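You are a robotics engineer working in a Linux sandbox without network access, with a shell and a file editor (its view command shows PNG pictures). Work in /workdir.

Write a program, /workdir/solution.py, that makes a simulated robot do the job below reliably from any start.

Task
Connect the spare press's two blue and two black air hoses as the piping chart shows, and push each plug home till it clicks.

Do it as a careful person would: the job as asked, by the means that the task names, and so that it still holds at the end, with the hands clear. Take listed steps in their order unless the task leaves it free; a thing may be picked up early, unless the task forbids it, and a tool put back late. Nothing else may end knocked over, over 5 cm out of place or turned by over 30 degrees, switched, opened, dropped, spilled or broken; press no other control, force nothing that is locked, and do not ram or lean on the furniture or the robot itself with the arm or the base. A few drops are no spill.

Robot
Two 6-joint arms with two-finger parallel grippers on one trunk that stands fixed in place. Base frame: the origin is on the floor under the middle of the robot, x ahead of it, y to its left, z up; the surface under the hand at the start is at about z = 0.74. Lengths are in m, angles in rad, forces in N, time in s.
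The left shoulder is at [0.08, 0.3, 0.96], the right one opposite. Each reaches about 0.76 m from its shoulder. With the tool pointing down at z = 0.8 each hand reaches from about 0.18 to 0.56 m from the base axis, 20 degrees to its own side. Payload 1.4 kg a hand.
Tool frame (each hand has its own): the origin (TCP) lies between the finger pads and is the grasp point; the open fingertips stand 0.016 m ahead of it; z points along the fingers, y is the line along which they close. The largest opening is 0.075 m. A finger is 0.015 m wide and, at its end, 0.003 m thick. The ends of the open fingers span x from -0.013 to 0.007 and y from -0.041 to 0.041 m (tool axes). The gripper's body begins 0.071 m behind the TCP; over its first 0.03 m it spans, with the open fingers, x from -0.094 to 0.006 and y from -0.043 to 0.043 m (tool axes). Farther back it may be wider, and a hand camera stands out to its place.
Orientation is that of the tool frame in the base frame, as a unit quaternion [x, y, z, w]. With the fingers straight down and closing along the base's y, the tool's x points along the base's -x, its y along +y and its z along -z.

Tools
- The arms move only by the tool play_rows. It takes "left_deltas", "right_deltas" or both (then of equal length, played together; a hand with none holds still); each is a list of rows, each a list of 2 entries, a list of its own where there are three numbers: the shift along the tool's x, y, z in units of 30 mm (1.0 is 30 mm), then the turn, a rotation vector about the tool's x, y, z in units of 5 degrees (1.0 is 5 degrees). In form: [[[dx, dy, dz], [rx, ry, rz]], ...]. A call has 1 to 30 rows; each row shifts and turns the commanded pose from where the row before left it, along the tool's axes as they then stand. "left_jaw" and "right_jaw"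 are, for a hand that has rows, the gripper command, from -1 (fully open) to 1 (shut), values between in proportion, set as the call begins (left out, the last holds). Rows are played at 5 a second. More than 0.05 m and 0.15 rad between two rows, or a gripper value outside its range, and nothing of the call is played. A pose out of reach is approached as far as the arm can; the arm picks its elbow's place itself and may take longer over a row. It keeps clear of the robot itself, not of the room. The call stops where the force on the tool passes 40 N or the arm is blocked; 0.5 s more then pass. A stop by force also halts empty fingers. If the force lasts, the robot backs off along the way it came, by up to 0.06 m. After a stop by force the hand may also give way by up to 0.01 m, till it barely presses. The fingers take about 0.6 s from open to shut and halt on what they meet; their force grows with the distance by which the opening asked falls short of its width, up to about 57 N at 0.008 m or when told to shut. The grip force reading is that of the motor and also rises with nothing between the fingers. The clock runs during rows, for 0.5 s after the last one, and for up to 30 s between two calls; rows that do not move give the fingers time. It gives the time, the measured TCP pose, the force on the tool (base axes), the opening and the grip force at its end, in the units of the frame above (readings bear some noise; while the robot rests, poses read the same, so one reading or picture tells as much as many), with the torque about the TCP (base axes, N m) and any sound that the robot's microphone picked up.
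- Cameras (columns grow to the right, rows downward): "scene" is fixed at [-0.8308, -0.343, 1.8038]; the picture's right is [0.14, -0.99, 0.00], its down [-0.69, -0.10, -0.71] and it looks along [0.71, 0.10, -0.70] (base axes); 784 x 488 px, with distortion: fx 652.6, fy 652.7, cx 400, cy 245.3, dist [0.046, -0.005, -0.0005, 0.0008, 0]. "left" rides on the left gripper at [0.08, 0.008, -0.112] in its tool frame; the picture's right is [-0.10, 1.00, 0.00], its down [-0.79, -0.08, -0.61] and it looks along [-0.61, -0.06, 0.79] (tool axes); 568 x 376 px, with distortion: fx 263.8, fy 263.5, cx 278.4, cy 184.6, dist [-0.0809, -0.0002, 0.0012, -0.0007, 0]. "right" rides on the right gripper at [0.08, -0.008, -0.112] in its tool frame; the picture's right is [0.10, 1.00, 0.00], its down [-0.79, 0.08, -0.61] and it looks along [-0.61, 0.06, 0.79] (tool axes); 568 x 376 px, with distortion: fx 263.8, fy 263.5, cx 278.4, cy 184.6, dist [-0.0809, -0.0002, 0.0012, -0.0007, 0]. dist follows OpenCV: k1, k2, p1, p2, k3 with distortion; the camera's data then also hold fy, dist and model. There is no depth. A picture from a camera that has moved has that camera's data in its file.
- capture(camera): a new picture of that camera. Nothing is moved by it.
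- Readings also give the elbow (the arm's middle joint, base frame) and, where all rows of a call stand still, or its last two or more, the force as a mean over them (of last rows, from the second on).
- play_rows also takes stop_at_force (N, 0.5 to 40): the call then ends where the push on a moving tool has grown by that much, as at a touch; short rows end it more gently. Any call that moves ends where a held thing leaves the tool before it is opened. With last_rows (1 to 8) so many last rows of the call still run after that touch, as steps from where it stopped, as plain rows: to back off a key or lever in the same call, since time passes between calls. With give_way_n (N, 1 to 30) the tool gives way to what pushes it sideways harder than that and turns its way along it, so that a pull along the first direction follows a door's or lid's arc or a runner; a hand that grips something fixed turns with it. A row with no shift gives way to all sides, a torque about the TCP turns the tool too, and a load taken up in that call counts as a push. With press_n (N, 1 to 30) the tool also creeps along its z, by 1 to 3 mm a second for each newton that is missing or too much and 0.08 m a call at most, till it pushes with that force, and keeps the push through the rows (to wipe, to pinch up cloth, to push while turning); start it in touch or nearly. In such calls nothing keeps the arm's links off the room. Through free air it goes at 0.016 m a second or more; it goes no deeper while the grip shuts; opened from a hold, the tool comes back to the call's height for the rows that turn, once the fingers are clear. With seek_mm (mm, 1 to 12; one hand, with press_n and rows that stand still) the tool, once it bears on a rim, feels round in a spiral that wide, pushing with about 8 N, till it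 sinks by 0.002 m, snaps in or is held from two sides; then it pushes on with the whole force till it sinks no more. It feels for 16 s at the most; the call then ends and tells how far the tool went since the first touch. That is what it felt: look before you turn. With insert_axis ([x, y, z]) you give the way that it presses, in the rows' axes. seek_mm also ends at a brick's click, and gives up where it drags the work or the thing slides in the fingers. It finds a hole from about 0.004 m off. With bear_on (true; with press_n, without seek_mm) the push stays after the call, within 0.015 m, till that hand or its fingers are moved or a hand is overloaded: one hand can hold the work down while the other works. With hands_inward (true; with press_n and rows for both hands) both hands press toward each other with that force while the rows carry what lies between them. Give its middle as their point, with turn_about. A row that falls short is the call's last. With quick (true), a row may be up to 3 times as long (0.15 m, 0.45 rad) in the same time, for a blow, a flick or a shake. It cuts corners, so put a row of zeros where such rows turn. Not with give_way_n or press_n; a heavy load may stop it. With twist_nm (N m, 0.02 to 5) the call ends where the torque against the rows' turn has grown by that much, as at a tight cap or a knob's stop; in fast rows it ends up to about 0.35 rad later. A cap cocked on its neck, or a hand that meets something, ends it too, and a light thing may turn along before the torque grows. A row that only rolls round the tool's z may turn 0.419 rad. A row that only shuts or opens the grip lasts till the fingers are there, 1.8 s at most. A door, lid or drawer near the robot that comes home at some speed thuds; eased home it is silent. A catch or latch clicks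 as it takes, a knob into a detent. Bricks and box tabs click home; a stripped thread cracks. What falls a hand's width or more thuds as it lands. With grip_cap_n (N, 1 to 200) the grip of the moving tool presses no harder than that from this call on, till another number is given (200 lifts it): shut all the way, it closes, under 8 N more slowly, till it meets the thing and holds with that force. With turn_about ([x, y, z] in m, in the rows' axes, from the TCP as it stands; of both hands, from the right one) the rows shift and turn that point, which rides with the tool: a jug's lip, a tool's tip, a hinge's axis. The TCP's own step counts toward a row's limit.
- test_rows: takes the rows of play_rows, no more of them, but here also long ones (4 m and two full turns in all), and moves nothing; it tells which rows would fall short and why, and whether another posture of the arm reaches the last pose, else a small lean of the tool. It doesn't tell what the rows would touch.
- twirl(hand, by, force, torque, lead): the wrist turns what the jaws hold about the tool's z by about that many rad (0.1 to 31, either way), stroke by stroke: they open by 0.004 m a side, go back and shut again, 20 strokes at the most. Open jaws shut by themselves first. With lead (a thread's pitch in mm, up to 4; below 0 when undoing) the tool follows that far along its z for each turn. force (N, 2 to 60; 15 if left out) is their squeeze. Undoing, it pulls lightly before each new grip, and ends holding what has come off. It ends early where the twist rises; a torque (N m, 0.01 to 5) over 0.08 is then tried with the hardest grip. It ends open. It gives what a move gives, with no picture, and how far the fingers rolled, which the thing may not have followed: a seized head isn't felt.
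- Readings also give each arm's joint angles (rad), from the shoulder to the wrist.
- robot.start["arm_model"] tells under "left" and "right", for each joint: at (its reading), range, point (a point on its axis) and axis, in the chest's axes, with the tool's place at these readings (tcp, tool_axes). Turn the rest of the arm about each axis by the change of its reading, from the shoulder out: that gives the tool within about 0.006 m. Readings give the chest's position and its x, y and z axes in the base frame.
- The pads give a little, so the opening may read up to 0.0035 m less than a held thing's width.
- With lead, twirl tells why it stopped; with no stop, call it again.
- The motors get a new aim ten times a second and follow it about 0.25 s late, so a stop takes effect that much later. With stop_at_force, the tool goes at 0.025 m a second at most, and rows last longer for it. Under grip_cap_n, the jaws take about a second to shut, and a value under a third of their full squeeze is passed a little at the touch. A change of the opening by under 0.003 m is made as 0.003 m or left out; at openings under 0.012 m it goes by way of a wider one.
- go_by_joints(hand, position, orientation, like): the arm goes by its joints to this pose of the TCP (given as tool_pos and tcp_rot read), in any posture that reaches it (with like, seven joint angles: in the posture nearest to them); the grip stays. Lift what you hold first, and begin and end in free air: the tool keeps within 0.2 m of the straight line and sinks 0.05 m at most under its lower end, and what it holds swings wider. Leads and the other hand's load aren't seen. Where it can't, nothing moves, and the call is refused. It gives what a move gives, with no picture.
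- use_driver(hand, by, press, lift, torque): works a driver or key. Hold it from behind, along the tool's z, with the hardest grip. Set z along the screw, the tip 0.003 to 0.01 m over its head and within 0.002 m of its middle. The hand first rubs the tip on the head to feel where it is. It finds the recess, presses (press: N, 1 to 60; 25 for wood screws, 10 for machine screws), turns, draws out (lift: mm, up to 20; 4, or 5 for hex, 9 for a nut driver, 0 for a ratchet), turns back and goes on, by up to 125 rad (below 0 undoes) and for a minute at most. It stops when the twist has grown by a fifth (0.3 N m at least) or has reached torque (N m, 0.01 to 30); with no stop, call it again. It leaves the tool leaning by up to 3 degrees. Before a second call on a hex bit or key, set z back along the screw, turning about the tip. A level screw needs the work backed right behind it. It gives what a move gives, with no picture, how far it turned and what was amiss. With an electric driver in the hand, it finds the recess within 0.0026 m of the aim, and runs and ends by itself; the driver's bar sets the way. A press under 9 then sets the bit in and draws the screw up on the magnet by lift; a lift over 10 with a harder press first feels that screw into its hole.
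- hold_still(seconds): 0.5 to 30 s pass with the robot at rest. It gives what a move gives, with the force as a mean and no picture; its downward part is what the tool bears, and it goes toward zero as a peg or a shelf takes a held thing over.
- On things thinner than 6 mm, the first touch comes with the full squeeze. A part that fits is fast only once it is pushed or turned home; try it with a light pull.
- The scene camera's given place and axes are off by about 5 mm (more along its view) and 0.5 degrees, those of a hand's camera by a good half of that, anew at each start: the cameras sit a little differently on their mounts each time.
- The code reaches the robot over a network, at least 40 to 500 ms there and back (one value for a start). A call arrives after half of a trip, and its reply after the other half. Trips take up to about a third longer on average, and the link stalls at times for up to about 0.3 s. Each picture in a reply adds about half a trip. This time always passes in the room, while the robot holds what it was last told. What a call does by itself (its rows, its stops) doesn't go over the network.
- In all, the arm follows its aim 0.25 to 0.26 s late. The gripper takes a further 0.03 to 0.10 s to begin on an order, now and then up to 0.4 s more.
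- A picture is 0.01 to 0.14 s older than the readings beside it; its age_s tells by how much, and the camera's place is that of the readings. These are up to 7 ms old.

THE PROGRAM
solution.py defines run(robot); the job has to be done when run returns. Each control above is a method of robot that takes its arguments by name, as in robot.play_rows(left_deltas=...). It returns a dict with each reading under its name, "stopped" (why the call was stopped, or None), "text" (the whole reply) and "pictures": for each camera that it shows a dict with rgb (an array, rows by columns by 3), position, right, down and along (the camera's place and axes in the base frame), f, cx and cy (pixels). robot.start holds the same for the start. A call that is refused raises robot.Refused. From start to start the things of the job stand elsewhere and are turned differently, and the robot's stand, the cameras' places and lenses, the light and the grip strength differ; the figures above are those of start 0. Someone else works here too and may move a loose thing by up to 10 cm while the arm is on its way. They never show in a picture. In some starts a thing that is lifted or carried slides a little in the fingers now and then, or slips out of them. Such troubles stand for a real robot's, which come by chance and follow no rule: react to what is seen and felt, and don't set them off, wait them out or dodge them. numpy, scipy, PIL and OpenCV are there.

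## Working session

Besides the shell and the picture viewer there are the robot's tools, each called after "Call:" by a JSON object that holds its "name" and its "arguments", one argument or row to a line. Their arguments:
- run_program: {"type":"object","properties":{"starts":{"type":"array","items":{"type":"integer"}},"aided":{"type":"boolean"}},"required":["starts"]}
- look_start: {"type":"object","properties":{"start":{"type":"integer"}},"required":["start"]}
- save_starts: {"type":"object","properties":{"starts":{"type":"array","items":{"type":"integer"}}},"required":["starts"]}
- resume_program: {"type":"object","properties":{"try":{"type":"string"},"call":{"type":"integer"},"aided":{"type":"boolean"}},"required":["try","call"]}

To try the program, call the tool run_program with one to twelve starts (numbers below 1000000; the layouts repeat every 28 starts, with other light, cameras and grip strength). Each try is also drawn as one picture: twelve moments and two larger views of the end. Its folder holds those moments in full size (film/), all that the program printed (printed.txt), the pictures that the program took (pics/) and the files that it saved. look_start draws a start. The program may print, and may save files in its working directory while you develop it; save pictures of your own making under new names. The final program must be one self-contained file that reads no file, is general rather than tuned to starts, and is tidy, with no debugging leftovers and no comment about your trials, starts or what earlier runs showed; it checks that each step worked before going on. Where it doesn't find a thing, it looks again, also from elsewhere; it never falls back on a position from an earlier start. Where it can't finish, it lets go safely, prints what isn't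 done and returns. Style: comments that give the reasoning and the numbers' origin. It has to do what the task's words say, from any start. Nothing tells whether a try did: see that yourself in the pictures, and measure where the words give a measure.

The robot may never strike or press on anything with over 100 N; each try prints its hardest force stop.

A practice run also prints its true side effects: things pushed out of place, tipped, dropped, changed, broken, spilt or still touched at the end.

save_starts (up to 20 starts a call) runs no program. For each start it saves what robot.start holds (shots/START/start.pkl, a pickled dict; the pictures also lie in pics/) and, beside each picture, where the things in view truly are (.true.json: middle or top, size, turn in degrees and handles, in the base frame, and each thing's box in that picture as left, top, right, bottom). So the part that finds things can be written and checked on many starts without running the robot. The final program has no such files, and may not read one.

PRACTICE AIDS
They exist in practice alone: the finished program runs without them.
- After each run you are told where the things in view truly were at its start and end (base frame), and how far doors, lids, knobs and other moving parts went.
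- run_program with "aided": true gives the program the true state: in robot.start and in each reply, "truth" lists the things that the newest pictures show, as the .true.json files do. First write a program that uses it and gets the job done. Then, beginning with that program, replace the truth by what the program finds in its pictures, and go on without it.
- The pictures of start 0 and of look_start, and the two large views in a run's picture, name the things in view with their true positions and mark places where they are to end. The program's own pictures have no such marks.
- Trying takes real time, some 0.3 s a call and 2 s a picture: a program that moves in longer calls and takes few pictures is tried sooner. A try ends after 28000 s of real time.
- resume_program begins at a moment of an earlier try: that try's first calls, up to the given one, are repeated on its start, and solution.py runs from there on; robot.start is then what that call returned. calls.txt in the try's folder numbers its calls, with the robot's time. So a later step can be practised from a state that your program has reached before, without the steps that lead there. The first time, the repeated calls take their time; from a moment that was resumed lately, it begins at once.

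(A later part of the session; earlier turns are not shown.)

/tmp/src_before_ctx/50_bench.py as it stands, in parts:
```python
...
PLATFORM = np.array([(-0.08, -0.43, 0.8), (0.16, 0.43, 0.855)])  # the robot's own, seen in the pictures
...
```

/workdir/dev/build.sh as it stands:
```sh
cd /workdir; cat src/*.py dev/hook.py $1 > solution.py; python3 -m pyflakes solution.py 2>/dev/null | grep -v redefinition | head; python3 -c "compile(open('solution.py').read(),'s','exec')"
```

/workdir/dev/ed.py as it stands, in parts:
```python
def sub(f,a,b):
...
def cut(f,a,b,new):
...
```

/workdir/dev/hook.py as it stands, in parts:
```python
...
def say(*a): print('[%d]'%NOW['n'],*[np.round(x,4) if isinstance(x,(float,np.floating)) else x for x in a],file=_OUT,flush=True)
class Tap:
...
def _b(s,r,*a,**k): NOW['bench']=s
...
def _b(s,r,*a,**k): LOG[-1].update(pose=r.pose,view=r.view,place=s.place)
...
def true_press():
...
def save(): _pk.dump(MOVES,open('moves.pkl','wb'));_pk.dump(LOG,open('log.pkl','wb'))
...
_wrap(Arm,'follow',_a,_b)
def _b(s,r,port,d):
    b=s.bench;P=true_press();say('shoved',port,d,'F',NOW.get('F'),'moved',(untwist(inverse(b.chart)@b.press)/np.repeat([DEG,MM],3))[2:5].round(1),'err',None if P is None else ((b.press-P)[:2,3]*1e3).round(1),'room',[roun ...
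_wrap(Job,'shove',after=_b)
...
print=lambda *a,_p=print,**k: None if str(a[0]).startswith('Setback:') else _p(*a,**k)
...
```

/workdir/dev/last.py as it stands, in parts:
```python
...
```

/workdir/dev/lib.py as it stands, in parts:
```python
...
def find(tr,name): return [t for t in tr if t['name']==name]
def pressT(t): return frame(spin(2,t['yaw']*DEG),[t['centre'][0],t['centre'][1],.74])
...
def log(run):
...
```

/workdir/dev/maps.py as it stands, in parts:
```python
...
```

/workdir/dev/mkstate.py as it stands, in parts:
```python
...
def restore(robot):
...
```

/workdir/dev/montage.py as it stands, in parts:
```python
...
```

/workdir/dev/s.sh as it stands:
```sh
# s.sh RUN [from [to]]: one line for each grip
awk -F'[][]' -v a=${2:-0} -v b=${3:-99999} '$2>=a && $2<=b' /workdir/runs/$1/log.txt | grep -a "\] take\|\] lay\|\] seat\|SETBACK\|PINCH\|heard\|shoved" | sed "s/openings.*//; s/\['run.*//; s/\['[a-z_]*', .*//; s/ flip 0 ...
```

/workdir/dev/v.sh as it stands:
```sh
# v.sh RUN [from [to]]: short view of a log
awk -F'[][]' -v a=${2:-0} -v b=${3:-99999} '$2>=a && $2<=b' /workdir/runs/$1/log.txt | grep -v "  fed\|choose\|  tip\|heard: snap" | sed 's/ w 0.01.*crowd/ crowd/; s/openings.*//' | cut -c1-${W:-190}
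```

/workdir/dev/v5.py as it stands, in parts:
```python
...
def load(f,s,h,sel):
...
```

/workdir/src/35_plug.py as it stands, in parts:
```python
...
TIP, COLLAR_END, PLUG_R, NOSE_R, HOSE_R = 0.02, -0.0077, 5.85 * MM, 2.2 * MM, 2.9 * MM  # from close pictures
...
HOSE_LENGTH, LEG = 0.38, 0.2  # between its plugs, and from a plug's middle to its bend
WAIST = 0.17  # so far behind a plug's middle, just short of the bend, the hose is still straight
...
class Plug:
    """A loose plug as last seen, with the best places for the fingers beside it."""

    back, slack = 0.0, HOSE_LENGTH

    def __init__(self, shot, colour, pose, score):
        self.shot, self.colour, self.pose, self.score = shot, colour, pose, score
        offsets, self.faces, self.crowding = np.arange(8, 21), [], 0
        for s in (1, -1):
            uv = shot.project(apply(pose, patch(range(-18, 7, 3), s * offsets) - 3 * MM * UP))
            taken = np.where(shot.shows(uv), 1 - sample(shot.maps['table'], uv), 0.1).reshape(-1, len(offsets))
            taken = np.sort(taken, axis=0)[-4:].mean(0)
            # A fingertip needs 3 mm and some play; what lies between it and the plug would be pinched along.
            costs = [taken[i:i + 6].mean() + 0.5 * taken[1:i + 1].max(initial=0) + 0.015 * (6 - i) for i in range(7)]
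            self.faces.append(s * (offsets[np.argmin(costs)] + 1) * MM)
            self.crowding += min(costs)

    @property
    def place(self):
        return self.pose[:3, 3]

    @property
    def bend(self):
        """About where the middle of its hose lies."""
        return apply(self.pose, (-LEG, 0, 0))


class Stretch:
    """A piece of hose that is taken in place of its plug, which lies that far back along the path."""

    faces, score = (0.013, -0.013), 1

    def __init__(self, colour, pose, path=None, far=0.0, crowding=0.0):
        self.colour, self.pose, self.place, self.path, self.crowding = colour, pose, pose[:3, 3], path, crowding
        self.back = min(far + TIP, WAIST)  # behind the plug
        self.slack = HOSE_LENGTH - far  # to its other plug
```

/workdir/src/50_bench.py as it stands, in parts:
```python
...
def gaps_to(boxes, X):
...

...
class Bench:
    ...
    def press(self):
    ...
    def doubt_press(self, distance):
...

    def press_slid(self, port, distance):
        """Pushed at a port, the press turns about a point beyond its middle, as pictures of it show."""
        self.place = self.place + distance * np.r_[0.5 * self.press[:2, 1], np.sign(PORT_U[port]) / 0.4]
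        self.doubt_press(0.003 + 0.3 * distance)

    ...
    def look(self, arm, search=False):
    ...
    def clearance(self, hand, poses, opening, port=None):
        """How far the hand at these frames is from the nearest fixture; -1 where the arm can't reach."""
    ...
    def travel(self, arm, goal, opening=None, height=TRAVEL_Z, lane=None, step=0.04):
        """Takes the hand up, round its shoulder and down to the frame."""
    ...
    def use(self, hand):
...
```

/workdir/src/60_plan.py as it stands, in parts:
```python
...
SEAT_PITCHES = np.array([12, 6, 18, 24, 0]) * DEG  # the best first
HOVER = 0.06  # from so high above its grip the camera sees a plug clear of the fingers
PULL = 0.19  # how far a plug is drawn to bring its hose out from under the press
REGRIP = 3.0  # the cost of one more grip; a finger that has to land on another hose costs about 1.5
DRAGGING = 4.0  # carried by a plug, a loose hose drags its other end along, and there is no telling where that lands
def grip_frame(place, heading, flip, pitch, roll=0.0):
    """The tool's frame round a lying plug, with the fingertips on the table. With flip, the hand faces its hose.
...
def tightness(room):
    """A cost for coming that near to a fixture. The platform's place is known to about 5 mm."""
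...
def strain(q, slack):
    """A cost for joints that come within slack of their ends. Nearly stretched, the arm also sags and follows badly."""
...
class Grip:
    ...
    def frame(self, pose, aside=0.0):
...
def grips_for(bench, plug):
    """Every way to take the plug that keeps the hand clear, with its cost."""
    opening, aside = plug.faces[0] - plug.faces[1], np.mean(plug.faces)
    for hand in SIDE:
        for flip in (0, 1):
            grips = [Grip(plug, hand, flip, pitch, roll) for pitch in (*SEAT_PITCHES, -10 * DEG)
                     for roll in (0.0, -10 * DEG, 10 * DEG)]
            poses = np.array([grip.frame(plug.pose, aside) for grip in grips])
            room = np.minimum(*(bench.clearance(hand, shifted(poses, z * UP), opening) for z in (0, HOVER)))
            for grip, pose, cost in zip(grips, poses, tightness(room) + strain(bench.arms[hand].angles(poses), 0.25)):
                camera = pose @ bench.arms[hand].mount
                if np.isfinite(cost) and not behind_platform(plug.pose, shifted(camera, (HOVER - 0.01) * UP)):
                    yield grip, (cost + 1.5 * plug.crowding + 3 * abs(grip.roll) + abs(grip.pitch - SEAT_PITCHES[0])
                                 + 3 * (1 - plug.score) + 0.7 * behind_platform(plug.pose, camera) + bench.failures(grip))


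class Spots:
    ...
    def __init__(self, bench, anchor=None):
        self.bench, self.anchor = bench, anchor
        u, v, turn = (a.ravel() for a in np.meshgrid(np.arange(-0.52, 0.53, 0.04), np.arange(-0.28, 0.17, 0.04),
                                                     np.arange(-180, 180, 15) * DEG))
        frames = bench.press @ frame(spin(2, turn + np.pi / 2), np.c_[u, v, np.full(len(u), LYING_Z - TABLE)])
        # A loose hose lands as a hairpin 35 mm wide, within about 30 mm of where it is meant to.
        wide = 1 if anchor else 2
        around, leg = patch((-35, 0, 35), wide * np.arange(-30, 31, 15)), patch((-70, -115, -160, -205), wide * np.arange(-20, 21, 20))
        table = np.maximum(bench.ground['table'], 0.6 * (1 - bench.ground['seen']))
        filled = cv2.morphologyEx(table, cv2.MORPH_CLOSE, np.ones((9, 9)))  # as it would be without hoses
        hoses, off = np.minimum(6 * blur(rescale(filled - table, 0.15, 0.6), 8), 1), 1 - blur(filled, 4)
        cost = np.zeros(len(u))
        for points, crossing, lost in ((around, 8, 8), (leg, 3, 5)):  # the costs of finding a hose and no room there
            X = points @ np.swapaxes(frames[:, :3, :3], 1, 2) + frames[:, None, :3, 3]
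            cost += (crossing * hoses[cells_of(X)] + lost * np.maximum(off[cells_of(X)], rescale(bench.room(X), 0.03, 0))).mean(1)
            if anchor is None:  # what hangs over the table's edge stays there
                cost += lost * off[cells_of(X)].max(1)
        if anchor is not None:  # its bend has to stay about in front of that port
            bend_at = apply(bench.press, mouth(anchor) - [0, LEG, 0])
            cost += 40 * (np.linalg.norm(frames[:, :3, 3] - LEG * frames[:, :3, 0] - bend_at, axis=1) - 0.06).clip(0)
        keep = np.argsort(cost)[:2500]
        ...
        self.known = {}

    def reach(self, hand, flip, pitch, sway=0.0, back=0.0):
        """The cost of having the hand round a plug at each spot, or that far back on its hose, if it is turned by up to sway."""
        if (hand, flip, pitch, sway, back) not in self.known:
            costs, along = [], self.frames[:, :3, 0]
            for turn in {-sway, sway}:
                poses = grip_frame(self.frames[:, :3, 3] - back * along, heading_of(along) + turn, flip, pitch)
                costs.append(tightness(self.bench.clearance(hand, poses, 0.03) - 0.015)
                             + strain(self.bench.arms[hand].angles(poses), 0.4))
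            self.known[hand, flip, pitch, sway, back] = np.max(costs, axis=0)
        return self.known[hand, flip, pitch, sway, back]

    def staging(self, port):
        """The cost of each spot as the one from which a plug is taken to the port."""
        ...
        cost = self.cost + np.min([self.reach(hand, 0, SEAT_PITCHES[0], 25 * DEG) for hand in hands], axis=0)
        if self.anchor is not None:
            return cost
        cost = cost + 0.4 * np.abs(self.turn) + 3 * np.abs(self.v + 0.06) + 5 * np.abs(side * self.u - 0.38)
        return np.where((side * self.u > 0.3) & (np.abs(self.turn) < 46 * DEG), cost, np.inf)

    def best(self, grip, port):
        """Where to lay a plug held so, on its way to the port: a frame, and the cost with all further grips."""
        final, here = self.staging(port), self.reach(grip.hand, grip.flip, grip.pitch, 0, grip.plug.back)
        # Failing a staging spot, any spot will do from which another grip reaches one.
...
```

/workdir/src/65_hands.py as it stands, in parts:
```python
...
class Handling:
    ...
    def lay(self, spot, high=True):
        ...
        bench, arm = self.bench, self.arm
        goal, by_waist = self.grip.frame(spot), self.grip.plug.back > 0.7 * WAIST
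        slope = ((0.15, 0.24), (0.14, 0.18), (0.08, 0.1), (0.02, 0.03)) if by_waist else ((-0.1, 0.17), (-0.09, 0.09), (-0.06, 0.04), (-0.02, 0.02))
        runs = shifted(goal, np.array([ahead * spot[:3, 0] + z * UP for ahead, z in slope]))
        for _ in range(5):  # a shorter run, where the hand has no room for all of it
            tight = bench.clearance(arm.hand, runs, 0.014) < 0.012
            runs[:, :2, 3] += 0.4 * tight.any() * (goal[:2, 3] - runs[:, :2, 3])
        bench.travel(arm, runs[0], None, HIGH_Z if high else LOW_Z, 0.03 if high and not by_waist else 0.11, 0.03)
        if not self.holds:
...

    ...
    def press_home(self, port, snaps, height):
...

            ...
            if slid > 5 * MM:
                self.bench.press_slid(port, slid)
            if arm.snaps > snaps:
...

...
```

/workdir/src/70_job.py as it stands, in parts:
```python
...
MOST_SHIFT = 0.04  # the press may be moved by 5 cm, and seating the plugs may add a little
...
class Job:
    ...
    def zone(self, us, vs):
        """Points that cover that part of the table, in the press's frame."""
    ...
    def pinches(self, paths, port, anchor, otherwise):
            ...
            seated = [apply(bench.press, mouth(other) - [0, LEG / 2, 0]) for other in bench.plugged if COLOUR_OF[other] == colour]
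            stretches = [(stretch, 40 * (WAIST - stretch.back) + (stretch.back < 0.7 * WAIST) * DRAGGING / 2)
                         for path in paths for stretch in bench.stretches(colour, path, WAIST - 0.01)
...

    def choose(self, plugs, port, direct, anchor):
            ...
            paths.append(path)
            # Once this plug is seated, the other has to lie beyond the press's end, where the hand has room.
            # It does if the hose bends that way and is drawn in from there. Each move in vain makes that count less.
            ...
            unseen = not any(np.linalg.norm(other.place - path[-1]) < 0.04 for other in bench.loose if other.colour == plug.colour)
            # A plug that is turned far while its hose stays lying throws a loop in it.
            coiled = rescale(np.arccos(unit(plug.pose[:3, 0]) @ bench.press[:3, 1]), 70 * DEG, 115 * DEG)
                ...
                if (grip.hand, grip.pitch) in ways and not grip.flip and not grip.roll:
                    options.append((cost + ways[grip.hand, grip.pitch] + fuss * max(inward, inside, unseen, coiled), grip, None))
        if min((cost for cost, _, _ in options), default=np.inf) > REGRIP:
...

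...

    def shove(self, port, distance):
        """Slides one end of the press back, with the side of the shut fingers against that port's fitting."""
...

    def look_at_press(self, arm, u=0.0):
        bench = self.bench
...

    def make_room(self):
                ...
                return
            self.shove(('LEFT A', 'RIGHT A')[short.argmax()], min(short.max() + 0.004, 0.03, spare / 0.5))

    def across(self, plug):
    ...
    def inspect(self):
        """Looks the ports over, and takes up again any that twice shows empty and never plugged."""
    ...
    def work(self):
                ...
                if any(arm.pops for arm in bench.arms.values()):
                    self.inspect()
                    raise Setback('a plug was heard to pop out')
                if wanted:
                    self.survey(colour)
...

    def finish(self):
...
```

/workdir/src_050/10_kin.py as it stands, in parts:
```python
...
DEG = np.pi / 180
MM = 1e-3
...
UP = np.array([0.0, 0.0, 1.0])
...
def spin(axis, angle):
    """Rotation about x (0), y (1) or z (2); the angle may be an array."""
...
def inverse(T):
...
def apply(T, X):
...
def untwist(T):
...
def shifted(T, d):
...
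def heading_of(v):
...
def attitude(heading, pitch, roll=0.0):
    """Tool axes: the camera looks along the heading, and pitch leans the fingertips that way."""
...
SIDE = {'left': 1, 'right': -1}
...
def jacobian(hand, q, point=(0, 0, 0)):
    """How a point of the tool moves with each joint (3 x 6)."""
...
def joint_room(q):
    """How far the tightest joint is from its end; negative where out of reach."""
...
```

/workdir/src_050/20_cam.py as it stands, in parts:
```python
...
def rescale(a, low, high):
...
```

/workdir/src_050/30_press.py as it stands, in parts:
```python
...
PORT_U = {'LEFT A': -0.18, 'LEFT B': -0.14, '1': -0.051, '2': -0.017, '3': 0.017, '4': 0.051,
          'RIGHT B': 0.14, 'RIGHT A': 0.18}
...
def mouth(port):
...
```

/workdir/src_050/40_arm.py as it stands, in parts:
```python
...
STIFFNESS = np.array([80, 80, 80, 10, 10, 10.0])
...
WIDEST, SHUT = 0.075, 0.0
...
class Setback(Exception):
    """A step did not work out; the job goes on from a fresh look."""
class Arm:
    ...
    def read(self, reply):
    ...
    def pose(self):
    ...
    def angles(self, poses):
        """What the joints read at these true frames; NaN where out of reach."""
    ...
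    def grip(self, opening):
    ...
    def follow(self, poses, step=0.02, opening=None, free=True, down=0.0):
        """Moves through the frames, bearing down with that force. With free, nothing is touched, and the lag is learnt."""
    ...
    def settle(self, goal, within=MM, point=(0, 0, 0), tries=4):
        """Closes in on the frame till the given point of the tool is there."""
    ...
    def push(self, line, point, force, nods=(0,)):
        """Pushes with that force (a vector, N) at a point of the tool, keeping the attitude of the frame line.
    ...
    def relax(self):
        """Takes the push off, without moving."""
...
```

```bash
cd /workdir; for r in 44 25 10 26; do sh dev/s.sh 054_start$r | uniq -f1 | cut -c1-260; done
```

```text
[68] shoved RIGHT A 0.03 F 21.1285
[98] shoved LEFT A 0.03 F 18.4476
[121] shoved RIGHT A 0.0176 F 20.2201
[129] take blue (333,19,-161) right flip 1 p18 c0.17 | PINCH 0.164 | lay (-362,-158,-14) 
[180] take blue (-326,-7,-12) right p12 c0.14 | seat LEFT A | snap
[249] take blue (-333,-37,20) right p12 c0.78 | seat 1 | snap
[310] take blue (346,-151,155) right flip 1 p12 c0.09 | PINCH 0.164 | lay (442,-158,14) 
[348] take blue (467,-145,4) right p12 c0.01 | PINCH 0.164 | lay (319,-204,0) 
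[387] take blue (284,-40,3) right p12 c0.02 | seat RIGHT A | snap
[444] take blue (305,-111,-28) right p12 c0.06 | seat 2 | snap
[530] take black (-428,-238,-33) right flip 1 p18 c0.18 | PINCH 0.17 | lay (443,-204,14) 
[588] take black (351,-47,6) right p6 c0.01 | seat RIGHT B | snap
[648] take black (296,-99,-43) right p6 c0.02 | seat 4 | !! sits badly in the fingers  | lay (319,-79,-45) low
[724] take black (306,-86,-73) right p12 c0.04 | seat 4 | snap
[784] take black (-295,-168,27) right p12 c1.11 | seat LEFT B | snap
[864] take black (-290,-174,61) right p12 c0.00 | seat 3 | snap

[67] shoved RIGHT A 0.03 F 19.3686
[91] shoved LEFT A 0.03 F 17.986
[99] take blue (273,-45,127) right flip 1 p12 c0.21 | PINCH 0.17 | lay (-320,-250,0) 
[148] take blue (-341,-94,-5) right p12 c0.90 | thud | !! does not show in the fingers  | lay (-240,-119,-14) low
[205] take blue (-377,-249,25) left p12 c0.38 | PINCH 0.17 | lay (-440,-290,0) 
[246] take blue (-478,-151,13) right p24 c0.15 | seat LEFT A | snap
[321] take blue (-107,-98,-43) right p12 c0.04 | seat 1 | snap
[388] take blue (350,-185,-161) right p12 c0.10 | PINCH 0.17 | lay (439,-209,0) 
[429] take blue (473,-38,-18) right p12 c0.75 | seat RIGHT A | snap
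[505] take blue (368,-127,-54) right p12 c0.34 | seat 2 | snap
[567] take black (-309,-184,-25) right p12 c0.17 | PINCH 0.17 | lay (399,-210,0) 
[621] take black (380,-196,1) right p12 c0.15 | PINCH 0.17 | lay (319,-210,0) 
[660] take black (307,-211,-18) right p12 c0.01 | PINCH 0.17 | lay (439,-209,0) 
[699] take black (413,-36,-5) right p6 c0.45 | seat RIGHT B | snap
[768] take black (281,-113,-52) right p0 c0.29 | seat 4 | snap
[835] take black (-384,-9,-3) right p24 c0.50 | seat LEFT B | snap
[956] take black (-274,-132,44) right p12 c0.00 | seat 3 | snap

[40] take black (-400,-155,-29) left p12 c0.14 | PINCH 0.17 | lay (-90,-199,-90) 
[80] take black (-109,-151,-51) right p6 c0.00 | PINCH 0.17 | lay (443,-204,14) 
[121] take black (378,-73,9) right p12 c0.26 | seat RIGHT B | snap
[176] take black (126,-145,31) right p12 c0.11 | PINCH 0.084 | !! the hose is not where it was 
[216] take black (152,-133,26) right p24 c0.00 | PINCH 0.084 | lay (-7,-202,59) DRAG
[264] take black (1,-155,71) right p12 c0.00 | seat 4 | snap
[316] take black (-279,-120,-6) left p12 c0.55 | seat LEFT B | snap
[389] take black (-273,-137,47) left p12 c0.00 | seat 3 | snap
[462] take blue (258,-60,-121) right flip 1 p18 c0.07 | PINCH 0.17 | lay (-164,-196,-105) 
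[509] take blue (-166,-179,-94) left p12 c0.17 | PINCH 0.17 | lay (-485,-187,-29) 
[555] take blue (-411,-27,-12) left p12 c1.09 | !! the fingers hold no plug, or more than one 
[619] take blue (-478,-190,-51) left flip 1 p12 c0.18 | PINCH 0.17 | lay (-199,-200,45) 
[665] take blue (-296,-73,39) left p12 c1.06 | seat LEFT A | snap
[750] take blue (-274,-122,39) left p12 c0.16 | seat 1 | snap
[817] take blue (298,-148,-146) right flip 1 p12 c0.08 | PINCH 0.164 | lay (475,-155,45) 
[856] take blue (356,-39,39) right p12 c0.81 | seat RIGHT A | snap
[921] take blue (308,-100,-37) right p12 c0.12 | seat 2 | snap

[61] shoved RIGHT A 0.03 F 19.8809
[85] shoved RIGHT A 0.0172 F 21.5026
[93] take black (-422,-140,13) left p12 c0.04 | PINCH 0.17 | lay (199,-160,-45) 
[139] take black (200,-157,-51) left p12 c0.07 | PINCH 0.17 | lay (354,-387,-29) 
[178] take black (466,-257,-45) left p24 c0.46 | seat RIGHT B | snap
[263] take black (394,-251,-102) left p12 c0.65 | seat 4 | snap
[335] take black (-255,-98,-31) left p0 c0.00 | seat LEFT B | snap
[396] take black (-240,-114,31) left p-10 c0.03 | lay (-359,-79,45) low
[437] take black (-291,-105,35) left p6 c0.35 | seat 3 | snap
[497] take blue (353,-63,131) left flip 1 p12 c0.16 | PINCH 0.164 | lay (-402,-158,-14) 
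[549] take blue (-390,-13,12) left p12 c0.15 | seat LEFT A | snap
[610] !! no plug can be taken 
```

```bash
cd /workdir; grep -a "stopped\|force on" runs/054_start44/log.txt runs/054_start25/log.txt | cut -c1-220; python3 dev/maps.py 054_start26:549,606 054_start10:121,176 054_start25:246,321,621,660
```

```text
runs/054_start44/log.txt:[62]    > ['stopped in row 9 (right hand): the force on the tool passed its limit at 40 N (the readings are from after the stop); the commanded pose is now the me']
runs/054_start25/log.txt:[165]    > ['heard: thud', 'stopped in row 1 (right hand): the force on the tool passed its limit at 40 N (the readings are from after the stop); the commanded pose is now the me']
```

View /tmp/a.png

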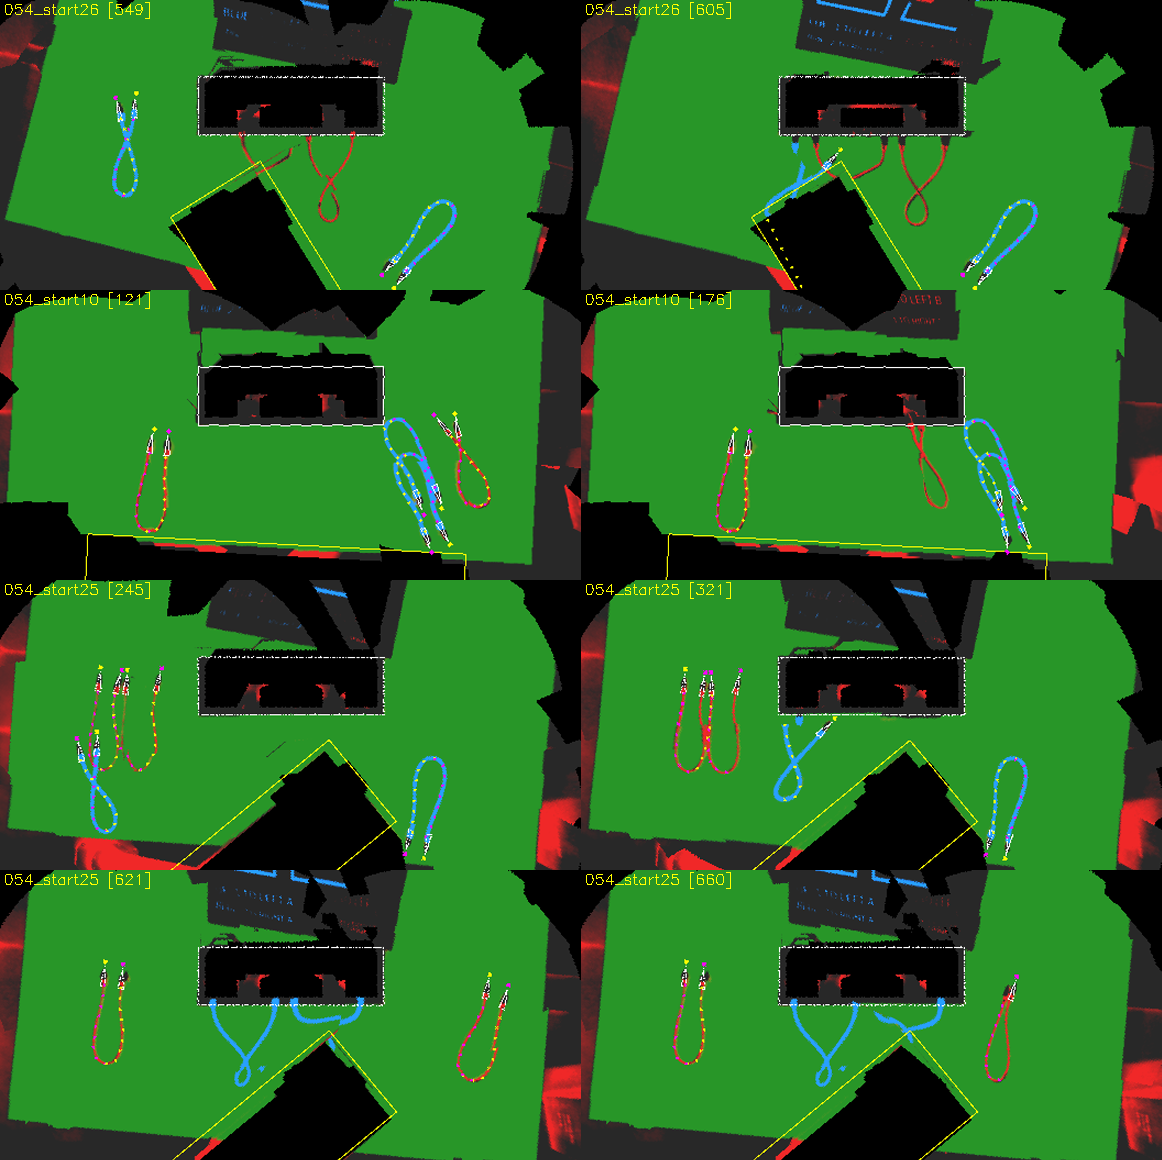

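```bash
cd /workdir; W=200 sh dev/v.sh 054_start25 148 204; W=260 sh dev/v.sh 054_start44 40 125; sed -n '163,168p' runs/054_start25/calls.txt | cut -c1-200
```

```text
[148] scan u(-341,-94,-5)0.9 u(-321,-122,-35)1.1 u(266,-354,167)0.1 u(308,-356,170)0.5 a(-307,16,1)0.3 a(-425,5,-1)0.5 a(-351,6,7)0.3 a(-384,0,-3)0.5
[148] take blue (-341,-94,-5) right flip 0 pitch 12 roll 0 crowd 0.90
[165]    > ['heard: thud', 'stopped in row 1 (right hand): the force on the tool passed its limit at 40 N (the readings are from after the stop); the commanded pose is now the me']
[168] SETBACK the plug does not show in the fingers ['run', 'work', 'step', 'bring', 'take'] 
[169] lay (-240,-119,-14) (False,)
[204] scan u(-318,-103,-22)1.1 u(-337,-80,-13)1.8 u(310,-356,168)0.3 u(268,-347,165)0.2 a(-305,20,3)0.5 a(-350,8,9)0.5 a(-426,12,-1)0.6 a(-384,5,-3)0.5
[62]    > ['stopped in row 9 (right hand): the force on the tool passed its limit at 40 N (the readings are from after the stop); the commanded pose is now the me']
[64]   pushes 4:3.8/1^0.0 9:5.7/1^0.0 9:5.7/1^0.0 10:6.0/1^0.0 11:6.1/1^0.0 13:6.2/1^0.0 14:6.2/1^0.0 15:6.2/2^0.0 16:6.2/1^0.0 17:6.6/2^0.0 18:7.1/2^0.0 20:7.8/2^0.0 21:8.8/2^0.0 22:11.9/3^0.0 22:14.2/3^0.0 22:19.2/4^0.0 22:24.5/4^0.0 22:31.1/5B^0.0 21:34.6/5
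[68] shoved RIGHT A 0.03 F 21.1285 moved [ 4.5 -1.4 15.7] err [1.4 2.2] room [13, 13, 13, 13, 10, -8, 0, 13]
[93]   pushes 4:2.8/2^0.0 9:4.3/2^0.0 9:4.5/2^0.0 10:4.9/2^0.0 11:4.9/2^0.0 12:5.3/2^0.0 14:5.6/2^0.0 15:5.7/2^0.0 16:5.7/2^0.0 17:5.7/2^0.0 18:6.0/2^0.0 20:11.9/3^0.0 19:21.7/4^0.0 18:28.6/5^0.0 18:30.5/5^0.0 18:31.5/5^0.0 18:34.8/6^0.0
[98] shoved LEFT A 0.03 F 18.4476 moved [ 0.7 -2.1 31.1] err [-0.2  0.8] room [13, 13, 13, 13, 13, 2, 0, 8]
[116]   pushes 4:2.0/-1^0.0 9:3.9/-1^0.0 9:3.8/-1^0.0 10:4.3/-1^0.0 11:4.4/-1^0.0 13:4.3/-1^0.0 14:4.5/-1^0.0 15:4.6/-1^0.0 16:4.8/-1^0.0 17:5.2/-1^0.0 18:6.2/-1^0.0 19:8.8/0^0.0 20:29.6/3^0.0
[121] shoved RIGHT A 0.0176 F 20.2201 moved [ 4.3 -3.1 41.5] err [0.1 4.4] room [13, 13, 13, 13, 13, 12, 3, 13]
163 371.6 s play_rows
164 372.0 s capture
165 373.7 s play_rows
166 374.7 s go_by_joints
167 376.8 s play_rows
168 377.1 s capture
```

```bash
cd /workdir; python3 dev/last.py c 054_start25:150,153,160,164,168 2>&1 | tail -1; python3 - <<'E'
exec(open('dev/lib.py').read())
M=pickle.load(open('runs/054_start25/moves.pkl','rb'))
for m in M:
    if 156<=m['n']<=168: print(m['n'],m['by'],m['q0'].round(3),m['aims'][-1].round(3),m['q1'].round(3),m['r'] and m['r'][:30])
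E
```

```text
156 follow [ 0.452  0.734  1.628  0.623 -0.185 -1.101] [ 0.45   0.773  1.647  0.59  -0.17  -1.12 ] [ 0.452  0.752  1.642  0.6   -0.176 -1.105] None
157 follow [ 0.452  0.752  1.642  0.6   -0.176 -1.105] [ 0.451  0.782  1.623  0.578 -0.2   -1.11 ] [ 0.453  0.757  1.642  0.586 -0.191 -1.108] None
158 follow [ 0.453  0.757  1.642  0.586 -0.191 -1.108] [ 0.448  0.789  1.626  0.568 -0.17  -1.095] [ 0.452  0.767  1.641  0.575 -0.183 -1.105] None
159 follow [ 0.452  0.767  1.641  0.575 -0.183 -1.105] [ 0.451  0.797  1.635  0.558 -0.184 -1.109] [ 0.452  0.775  1.642  0.571 -0.183 -1.103] None
160 follow [ 0.452  0.775  1.642  0.571 -0.183 -1.103] [ 0.45   0.804  1.654  0.548 -0.186 -1.12 ] [ 0.453  0.776  1.642  0.571 -0.183 -1.107] None
161 follow [ 0.453  0.776  1.642  0.571 -0.183 -1.107] [ 0.449  0.817  1.66   0.552 -0.189 -1.094] [ 0.453  0.777  1.642  0.571 -0.183 -1.103] None
162 follow [ 0.453  0.777  1.642  0.571 -0.183 -1.103] [ 0.449  0.83   1.67   0.556 -0.191 -1.119] [ 0.454  0.778  1.642  0.569 -0.183 -1.105] None
163 follow [ 0.454  0.778  1.642  0.569 -0.183 -1.105] [ 0.446  0.802  1.645  0.55  -0.184 -1.11 ] [ 0.452  0.776  1.642  0.57  -0.183 -1.103] None
167 follow [ 0.454  0.773  1.638  0.57  -0.181 -1.105] [ 0.451  0.674  1.584  0.702 -0.183 -1.107] [ 0.451  0.707  1.59   0.693 -0.181 -1.105] None
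```

View /tmp/a.png

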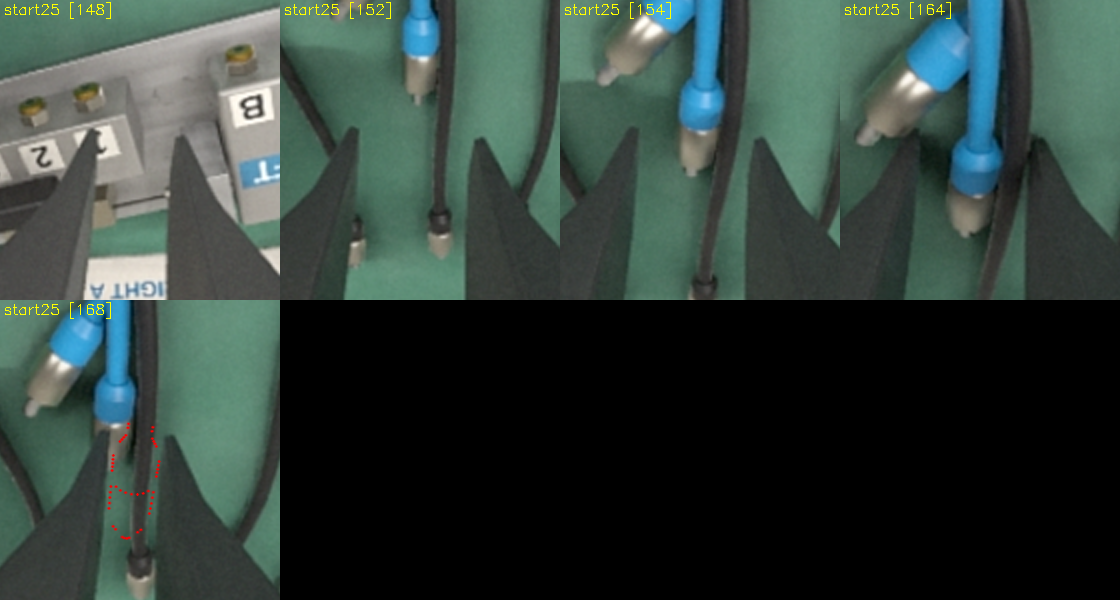

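```bash
cd /workdir; sed -n 1,48p src/30_press.py; python3 - <<'E'
exec(open('dev/lib.py').read())
for run in ('054_start25','054_start44','054_start26'):
  L=log(run);P0=None;last=None
  for e in L:
    t=find(e['truth'] or [],'spare press')
    if t:
        P=pressT(t[0]);P0=P if P0 is None else P0;d=(inverse(P0)@P);x=np.r_[d[:2,3]*1e3,heading_of(d[:3,0])/DEG].round()
        if last is None or np.abs(x-last)[:2].max()>2: print((e['n'],*x.astype(int).tolist()),end=' ');last=x
  print()
E
python3 dev/near.py 2>&1 | tail -1; head -5 dev/near.py
```

```text
# ---------------------------------------------------------------- the press
# Its frame: u runs from LEFT to RIGHT, v backwards, z up from the table. The sizes were measured
# in hand pictures, with the plate's 0.42 m as the scale.

PORT_U = {'LEFT A': -0.18, 'LEFT B': -0.14, '1': -0.051, '2': -0.017, '3': 0.017, '4': 0.051,
          'RIGHT B': 0.14, 'RIGHT A': 0.18}
# The piping chart: each hose's colour, its port on a cylinder and its port on the valve.
HOSES = (('black', 'LEFT B', '3'), ('black', 'RIGHT B', '4'), ('blue', 'LEFT A', '1'), ('blue', 'RIGHT A', '2'))
COLOUR_OF = {port: colour for colour, *ports in HOSES for port in ports}
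MOUTH_V, PORT_Z, BORE, RING = -0.0597, 0.0451, 2.26 * MM, 6.95 * MM
PLATE_U, PLATE_V, PLATE_TOP, BLOCK_TOP, BEVEL = 0.2108, 0.0653, 0.01, 0.0653, (-0.0467, 0.063)
PORT_LABEL, NAME_LABEL = (0.0113, -0.043, -0.023), (0.1273, 0.1925, 0.0002, 0.0208)
PRESS_BOXES = np.array([[(-PLATE_U, -PLATE_V, 0), (PLATE_U, PLATE_V, PLATE_TOP)],
                        [(-0.0705, -0.047, 0), (0.0705, -0.007, BLOCK_TOP)],  # valve
                        [(-0.022, -0.022, 0), (0.022, -0.009, 0.094)],  # its knob
                        [(-0.104, 0.005, 0), (0.104, 0.05, 0.06)],  # rams and work
                        [(-0.195, -0.047, 0), (-0.123, 0.048, BLOCK_TOP)],  # cylinders
                        [(0.123, -0.047, 0), (0.195, 0.048, BLOCK_TOP)],
                        [(-0.125, -0.008, 0), (-0.104, 0.05, 0.086)],  # uprights
                        [(0.104, -0.008, 0), (0.125, 0.05, 0.086)]])


def mouth(port):
    return np.array([PORT_U[port], MOUTH_V, PORT_Z])


def press_edges():
    edges = Edges()

    def label(u0, u1, v0, v1, kind, count, front):
        edges.line((u0, *front), (u1, *front), (0, -1, 0), kind, count)
        edges.line((u0, v1, BLOCK_TOP), (u1, v1, BLOCK_TOP), (0, 1, 0), kind, count)
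        for u, out in ((u0, -1), (u1, 1)):
            edges.line((u, v0, BLOCK_TOP), (u, v1, BLOCK_TOP), (out, 0, 0), kind, 3)

    for port, u in PORT_U.items():
        # The block's bright bevel outshines the label's front edge right behind it.
        label(u - PORT_LABEL[0], u + PORT_LABEL[0], *PORT_LABEL[1:], 'white', 3, BEVEL)
        for kind, radius, angles in (('bore', BORE, range(0, 360, 45)), ('brass', RING, range(180, 361, 36))):
            for angle in angles:
                out = spin(1, -angle * DEG)[:, 0]
                point, along = mouth(port) + radius * out, np.cross(out, (0, 1, 0)) * MM
                edges.line(point - along, point + along, out, kind, 1)
    for s in (-1, 1):
        label(*sorted((s * NAME_LABEL[0], s * NAME_LABEL[1])), *NAME_LABEL[2:], 'blue', 7, (NAME_LABEL[2], BLOCK_TOP))
        edges.line((s * PLATE_U, -PLATE_V, PLATE_TOP), (s * PLATE_U, PLATE_V, PLATE_TOP), (s, 0, 0), 'plate', 12)
(1, 0, 0, 0) (67, 1, 20, 6) (91, -2, 36, 1) (557, -2, 39, 1) (948, -3, 46, -2) 
(1, 0, 0, 0) (68, 2, 14, 4) (98, -1, 30, 0) (121, 1, 43, 4) 
(1, 0, 0, 0) (61, 1, 14, 4) (85, 1, 28, 8) 
ValueError: need at least one array to concatenate
# near.py RUN:nmax:u:v ... : crop of the look (before call nmax) that shows press point (u,v in cm) best
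import sys;sys.path.insert(0,'/workdir/dev')
from lib import *
ims=[]
for a in sys.argv[1:]:
```

```bash
cd /workdir; python3 - <<'E'
exec(open('dev/ed.py').read())
cut('35_plug.py','class Stretch:',None,'''class Stretch:
    """A piece of hose that is taken in place of its plug, which lies that far back along the path."""

    faces, score = (0.013, -0.013), 1

    def __init__(self, colour, pose, path=None, far=0.0, crowding=0.0):
        self.colour, self.pose, self.place, self.path, self.crowding = colour, pose, pose[:3, 3], path, crowding
        self.back = min(far + TIP, WAIST)  # behind the plug
        self.slack = HOSE_LENGTH - far  # to its other plug
        # At the waist: whether the other leg lies to its left (1) or to its right (-1).
        self.side = np.sign(apply(inverse(pose), path[28])[1]) if self.back > 0.7 * WAIST else 0
''')
sub('35_plug.py','    back, slack = 0.0, HOSE_LENGTH\n','    back, side, slack = 0.0, 0, HOSE_LENGTH\n')
# --- spots
sub('60_plan.py','''    def reach(self, hand, flip, pitch, sway=0.0, back=0.0):
        """The cost of having the hand round a plug at each spot, or that far back on its hose, if it is turned by up to sway."""
        if (hand, flip, pitch, sway, back) not in self.known:
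            costs, along = [], self.frames[:, :3, 0]
            for turn in {-sway, sway}:
                poses = grip_frame(self.frames[:, :3, 3] - back * along, heading_of(along) + turn, flip, pitch)
                costs.append(tightness(self.bench.clearance(hand, poses, 0.03) - 0.015)
                             + strain(self.bench.arms[hand].angles(poses), 0.4))
            self.known[hand, flip, pitch, sway, back] = np.max(costs, axis=0)
        return self.known[hand, flip, pitch, sway, back]
''','''    def reach(self, hand, flip, pitch, sway=0.0, point=(0, 0, 0)):
        """The cost of having the hand round that point of each spot's frame, if it is turned by up to sway."""
        if (hand, flip, pitch, sway, point) not in self.known:
            costs, places = [], self.frames[:, :3, 3] + self.frames[:, :3, :3] @ point
            for turn in {-sway, sway}:
                poses = grip_frame(places, heading_of(self.frames[:, :3, 0]) + turn, flip, pitch)
                costs.append(tightness(self.bench.clearance(hand, poses, 0.03) - 0.015)
                             + strain(self.bench.arms[hand].angles(poses), 0.4))
            self.known[hand, flip, pitch, sway, point] = np.max(costs, axis=0)
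        return self.known[hand, flip, pitch, sway, point]
''')
sub('60_plan.py','''5 * np.abs(side * self.u - 0.38)
        return np.where((side * self.u > 0.3) & (np.abs(self.turn) < 46 * DEG), cost, np.inf)''','''5 * np.abs(side * self.u - 0.36)
        return np.where((side * (self.u - PORT_U[port]) > 0.09) & (np.abs(self.turn) < 46 * DEG), cost, np.inf)''')
cut('60_plan.py','        final, here = self.staging','        if self.anchor is not None:\n            span','''        point = (-grip.plug.back, 0 if self.anchor else -grip.plug.side * SPREAD / 2, 0)
        final, here = self.staging(port), self.reach(grip.hand, grip.flip, grip.pitch, 0, point)
        # Failing a staging spot, any spot will do from which another grip reaches one.
        again = (0 if self.anchor else -WAIST, 0, 0)
        onward = [self.cost + self.reach(hand, flip, SEAT_PITCHES[0], 25 * DEG, again) + REGRIP
                  + (self.reach(hand, flip, SEAT_PITCHES[0], 0, again) + final).min() for hand in SIDE for flip in (0, 1)]
        total, held = here + np.min([final, *onward], axis=0), self.frames @ frame(np.eye(3), point)
''')
sub('60_plan.py','''        # A loose hose lands as a hairpin 35 mm wide, within about 30 mm of where it is meant to.
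''','''        # A loose hose lands as a narrow V about the spot, within some 30 mm of where it is meant to.
''')
sub('60_plan.py','((around, 8, 8), (leg, 3, 5))','((around, 10, 8), (leg, 3, 5))')
sub('60_plan.py','''PULL = 0.19''','''SPREAD = 0.08  # how far apart the plugs of a hose are laid
PULL = 0.19''')
sub('60_plan.py','''cost + 1.5 * plug.crowding + 3''','''cost + np.interp(plug.crowding, (0, 0.75, 2), (0, 1.1, 9)) + 3''')
cut('65_hands.py','        goal, by_waist =','        for _ in range(5):','''        goal, side = self.grip.frame(spot), self.grip.plug.side
        if side:  # the other leg touches down first, and would lie crossed under this one if the hand came straight in
            slope = np.array([(0.15, side * SPREAD, 0.24), (0.14, side * SPREAD, 0.18), (0.08, side * SPREAD / 3, 0.1), (0.02, 0, 0.03)])
        else:
            slope = np.array([(-0.1, 0, 0.17), (-0.09, 0, 0.09), (-0.06, 0, 0.04), (-0.02, 0, 0.02)])
        runs = shifted(goal, slope @ spin(2, heading_of(spot[:3, 0])).T)
''')
sub('65_hands.py','0.03 if high and not by_waist else 0.11','0.03 if high and not side else 0.11')
# --- job
cut('70_job.py',"            # Once this plug is seated","            # A plug that is turned far","""            # Once this plug is seated, the other has to lie beyond the port, where the hand has room. It does if the
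            # hose bends that way, uncrossed, and is drawn in from there. Each move in vain makes that count less.
            inward = bend == side or side * apply(inverse(plug.pose), path[-1])[1] > -0.008
            u, v, _ = apply(inverse(bench.press), path[-1]) - mouth(port) + [0, LEG, 0]
            inside = rescale(side * u * min(LEG / np.hypot(u, v), 1), 0.11, 0.05)
            unseen = not any(np.linalg.norm(other.place - path[-1]) < 0.04 for other in bench.loose if other.colour == plug.colour)
""")
sub('70_job.py',"cost + ways[grip.hand, grip.pitch] + fuss *","cost + ways[grip.hand, grip.pitch] - min(ways.values())\n                                    + fuss *")
sub('70_job.py',"40 * (WAIST - stretch.back) + (stretch.back < 0.7 * WAIST) * DRAGGING / 2)","40 * (WAIST - stretch.back) + (not stretch.side) * DRAGGING / 2)")
# --- shove
cut('70_job.py','    def shove(','    def look_at_press','''    def shove(self, target, sense, distance, port=None):
        """Slides the press back (sense 1) or forward, with the side of the shut fingers against that point of it."""
        bench, way, options = self.bench, sense * self.bench.press[:3, 1], []
        for hand in SIDE:
            for facing in (1, -1):
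                point = np.array([-3, 4.5 * facing * sense, 6]) * MM
                for pitch in (0.0, 12 * DEG, -8 * DEG):
                    R = attitude(heading_of(facing * bench.press[:3, 0]), pitch)
                    line = frame(R, apply(bench.press, target) - R @ point)
                    q = bench.arms[hand].angles(shifted(line, distance * way))
                    room = bench.clearance(hand, shifted(line, np.outer([-0.012], way)), SHUT, port)[0]
                    if room > 0.002 and joint_room(q) > 0:
                        aim = q + jacobian(hand, q, point).T @ way * 24 / STIFFNESS
                        options.append((min(room, 0.012) * 40 + min(joint_room(aim), 0.4) - abs(pitch), hand, line, point))
        if not options:
            raise Setback('the press cannot be reached')
        _, hand, line, point = max(options, key=lambda option: option[0])
        arm, near = bench.use(hand), -0.009 * way
        bench.travel(arm, shifted(line, near + 0.06 * UP), SHUT)
        before = bench.press
        bench.look(arm)
        line = bench.press @ inverse(before) @ line
        arm.follow([shifted(line, near + z * UP) for z in (0.03, 0.012)], 0.012)
        arm.settle(shifted(line, near), 1.5 * MM)
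        arm.follow([line], 0.012, free=False)
        for force in (4, 9):
            arm.push(line, point, force * way)
        start = last = way @ apply(arm.pose, point)
        for _ in range(30):  # the force eases off as the press moves, or it would run on
            arm.push(line, point, force * way)
            now = way @ apply(arm.pose, point)
            moved = now - start - 0.25 * MM * (force - 9)  # so much the arm gives, unread
            if moved > distance - 5 * MM or force > 28:
                break
            force, last = force + 1.2 - 0.16 * (now - last) / MM - 0.6 * (moved > 3 * MM), now
        arm.relax()
        arm.follow([shifted(arm.pose, -0.012 * way), shifted(arm.pose, -0.012 * way + 0.05 * UP)], 0.012, free=False)
        bench.press_slid(target[0], sense * max(moved, 0))
        self.stale = self.zone((-0.3, 0.3), (-0.1, 0.16))
        self.look_at_press(arm, target[0] / 2)

''')
sub('70_job.py',"""            self.shove(('LEFT A', 'RIGHT A')[short.argmax()], min(short.max() + 0.004, 0.03, spare / 0.5))
""","""            port = ('LEFT A', 'RIGHT A')[short.argmax()]
            self.shove(mouth(port), 1, min(short.max() + 0.004, 0.03, spare / 0.5), port)

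    def draw_back(self):
        \"\"\"If the press has gone back too far, pushes it forward at the upright that is farther from the platform.\"\"\"
        bench = self.bench
        for _ in range(3):
            excess = (inverse(bench.chart) @ bench.press)[1, 3] - MOST_SHIFT
            if excess < 0.004:
                return
            ends = [np.array([u, 0.05, 0.078]) for u in (-0.115, 0.115)]
            far = max(ends, key=lambda end: next(gaps_to([PLATFORM], apply(bench.press, end)))[0])
            self.shove(far, -1, min(excess / 0.5 + 0.005, 0.03))
""")
sub('70_job.py',"""                else:
                    self.inspect()
""","""                else:
                    self.draw_back()
                    self.inspect()
""")
sub('50_bench.py','''    def press_slid(self, port, distance):
        """Pushed at a port, the press turns about a point beyond its middle, as pictures of it show."""
        self.place = self.place + distance * np.r_[0.5 * self.press[:2, 1], np.sign(PORT_U[port]) / 0.4]
        self.doubt_press(0.003 + 0.3 * distance)''','''    def press_slid(self, u, distance):
        """Pushed near one end, the press turns about a point beyond its middle, as pictures of it show."""
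        self.place = self.place + distance * np.r_[0.5 * self.press[:2, 1], np.sign(u) / 0.4]
        self.doubt_press(0.003 + 0.3 * abs(distance))''')
sub('65_hands.py','press_slid(port, slid)','press_slid(PORT_U[port], slid)')
sub('/workdir/dev/hook.py',"def _b(s,r,port,d):\n    b=s.bench;P=true_press();say('shoved',port,d,","def _b(s,r,t,sense,d,port=None):\n    b=s.bench;P=true_press();say('shoved',port,d*sense,")
E
python3 dev/mkstate.py 054_start25:1010 054_start26:497; cat > dev/x10.py <<'E'
def run(robot):
    robot=Tap(robot);j,H=restore(robot);b=j.bench
    b.plugged=set(PORT_U);j.look_at_press(b.arms['right']);print(untwist(inverse(b.chart)@b.press))
    j.draw_back();j.finish();save();print(open('log.txt').read())
E
sh dev/build.sh "dev/state.py dev/x10.py"; grep -a -n "^\[10[01]" runs/054_start25/log.txt | cut -c1-100; tail -12 runs/054_start25/calls.txt
```

```text
203:[1000]   fed [ 0.1  1.9 -0.6]
204:[1002]   tip [-0.9  1.7 -0.9] [-0. -0.]   true [1.1 1.2 0.6] dir [3. 2.] press [ 318. -448.]
205:[1004]   tip [-0.8  4.9 -0.6] [0. 1.]   true [1.6 4.  0.9] dir [4. 3.] press [ 318. -448.]
206:[1005]   tip [-0.7  4.9 -0.6] [-0.  1.]   true [1.6 4.  0.9] dir [4. 3.] press [ 318. -448.]
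207:[1007]   tip [-0.8  6.  -0.6] [-0.  1.]   true [1.6 5.4 0.9] dir [4. 3.] press [ 318. -448.]
208:[1009]   tip [-0.7  6.4 -1.5] [0. 1.]   true [2.6 5.3 1.6] dir [7. 5.] press [ 318. -448.]
209:[1010]    > ['heard: snap']
210:[1010]   pushes 4:3.4/0^0.0 11:8.2/0^0.1 15:6.2/0^-0.8 16:6.5/-1^-1.0 17:10.2/1^-0.7
1006 1900.3 s play_rows
1007 1900.6 s capture
1008 1906.2 s play_rows
1009 1906.5 s capture
1010 1912.4 s play_rows
1011 1914.0 s play_rows
1012 1916.0 s play_rows
1013 1918.1 s play_rows
1014 1920.6 s play_rows
1015 1920.9 s capture
1016 1924.8 s play_rows
1017 1925.1 s capture
```

```bash
cd /workdir; python3 dev/mkstate.py 054_start25:1015; sh dev/build.sh "dev/state.py dev/x10.py"
```

```text
(no output)
```

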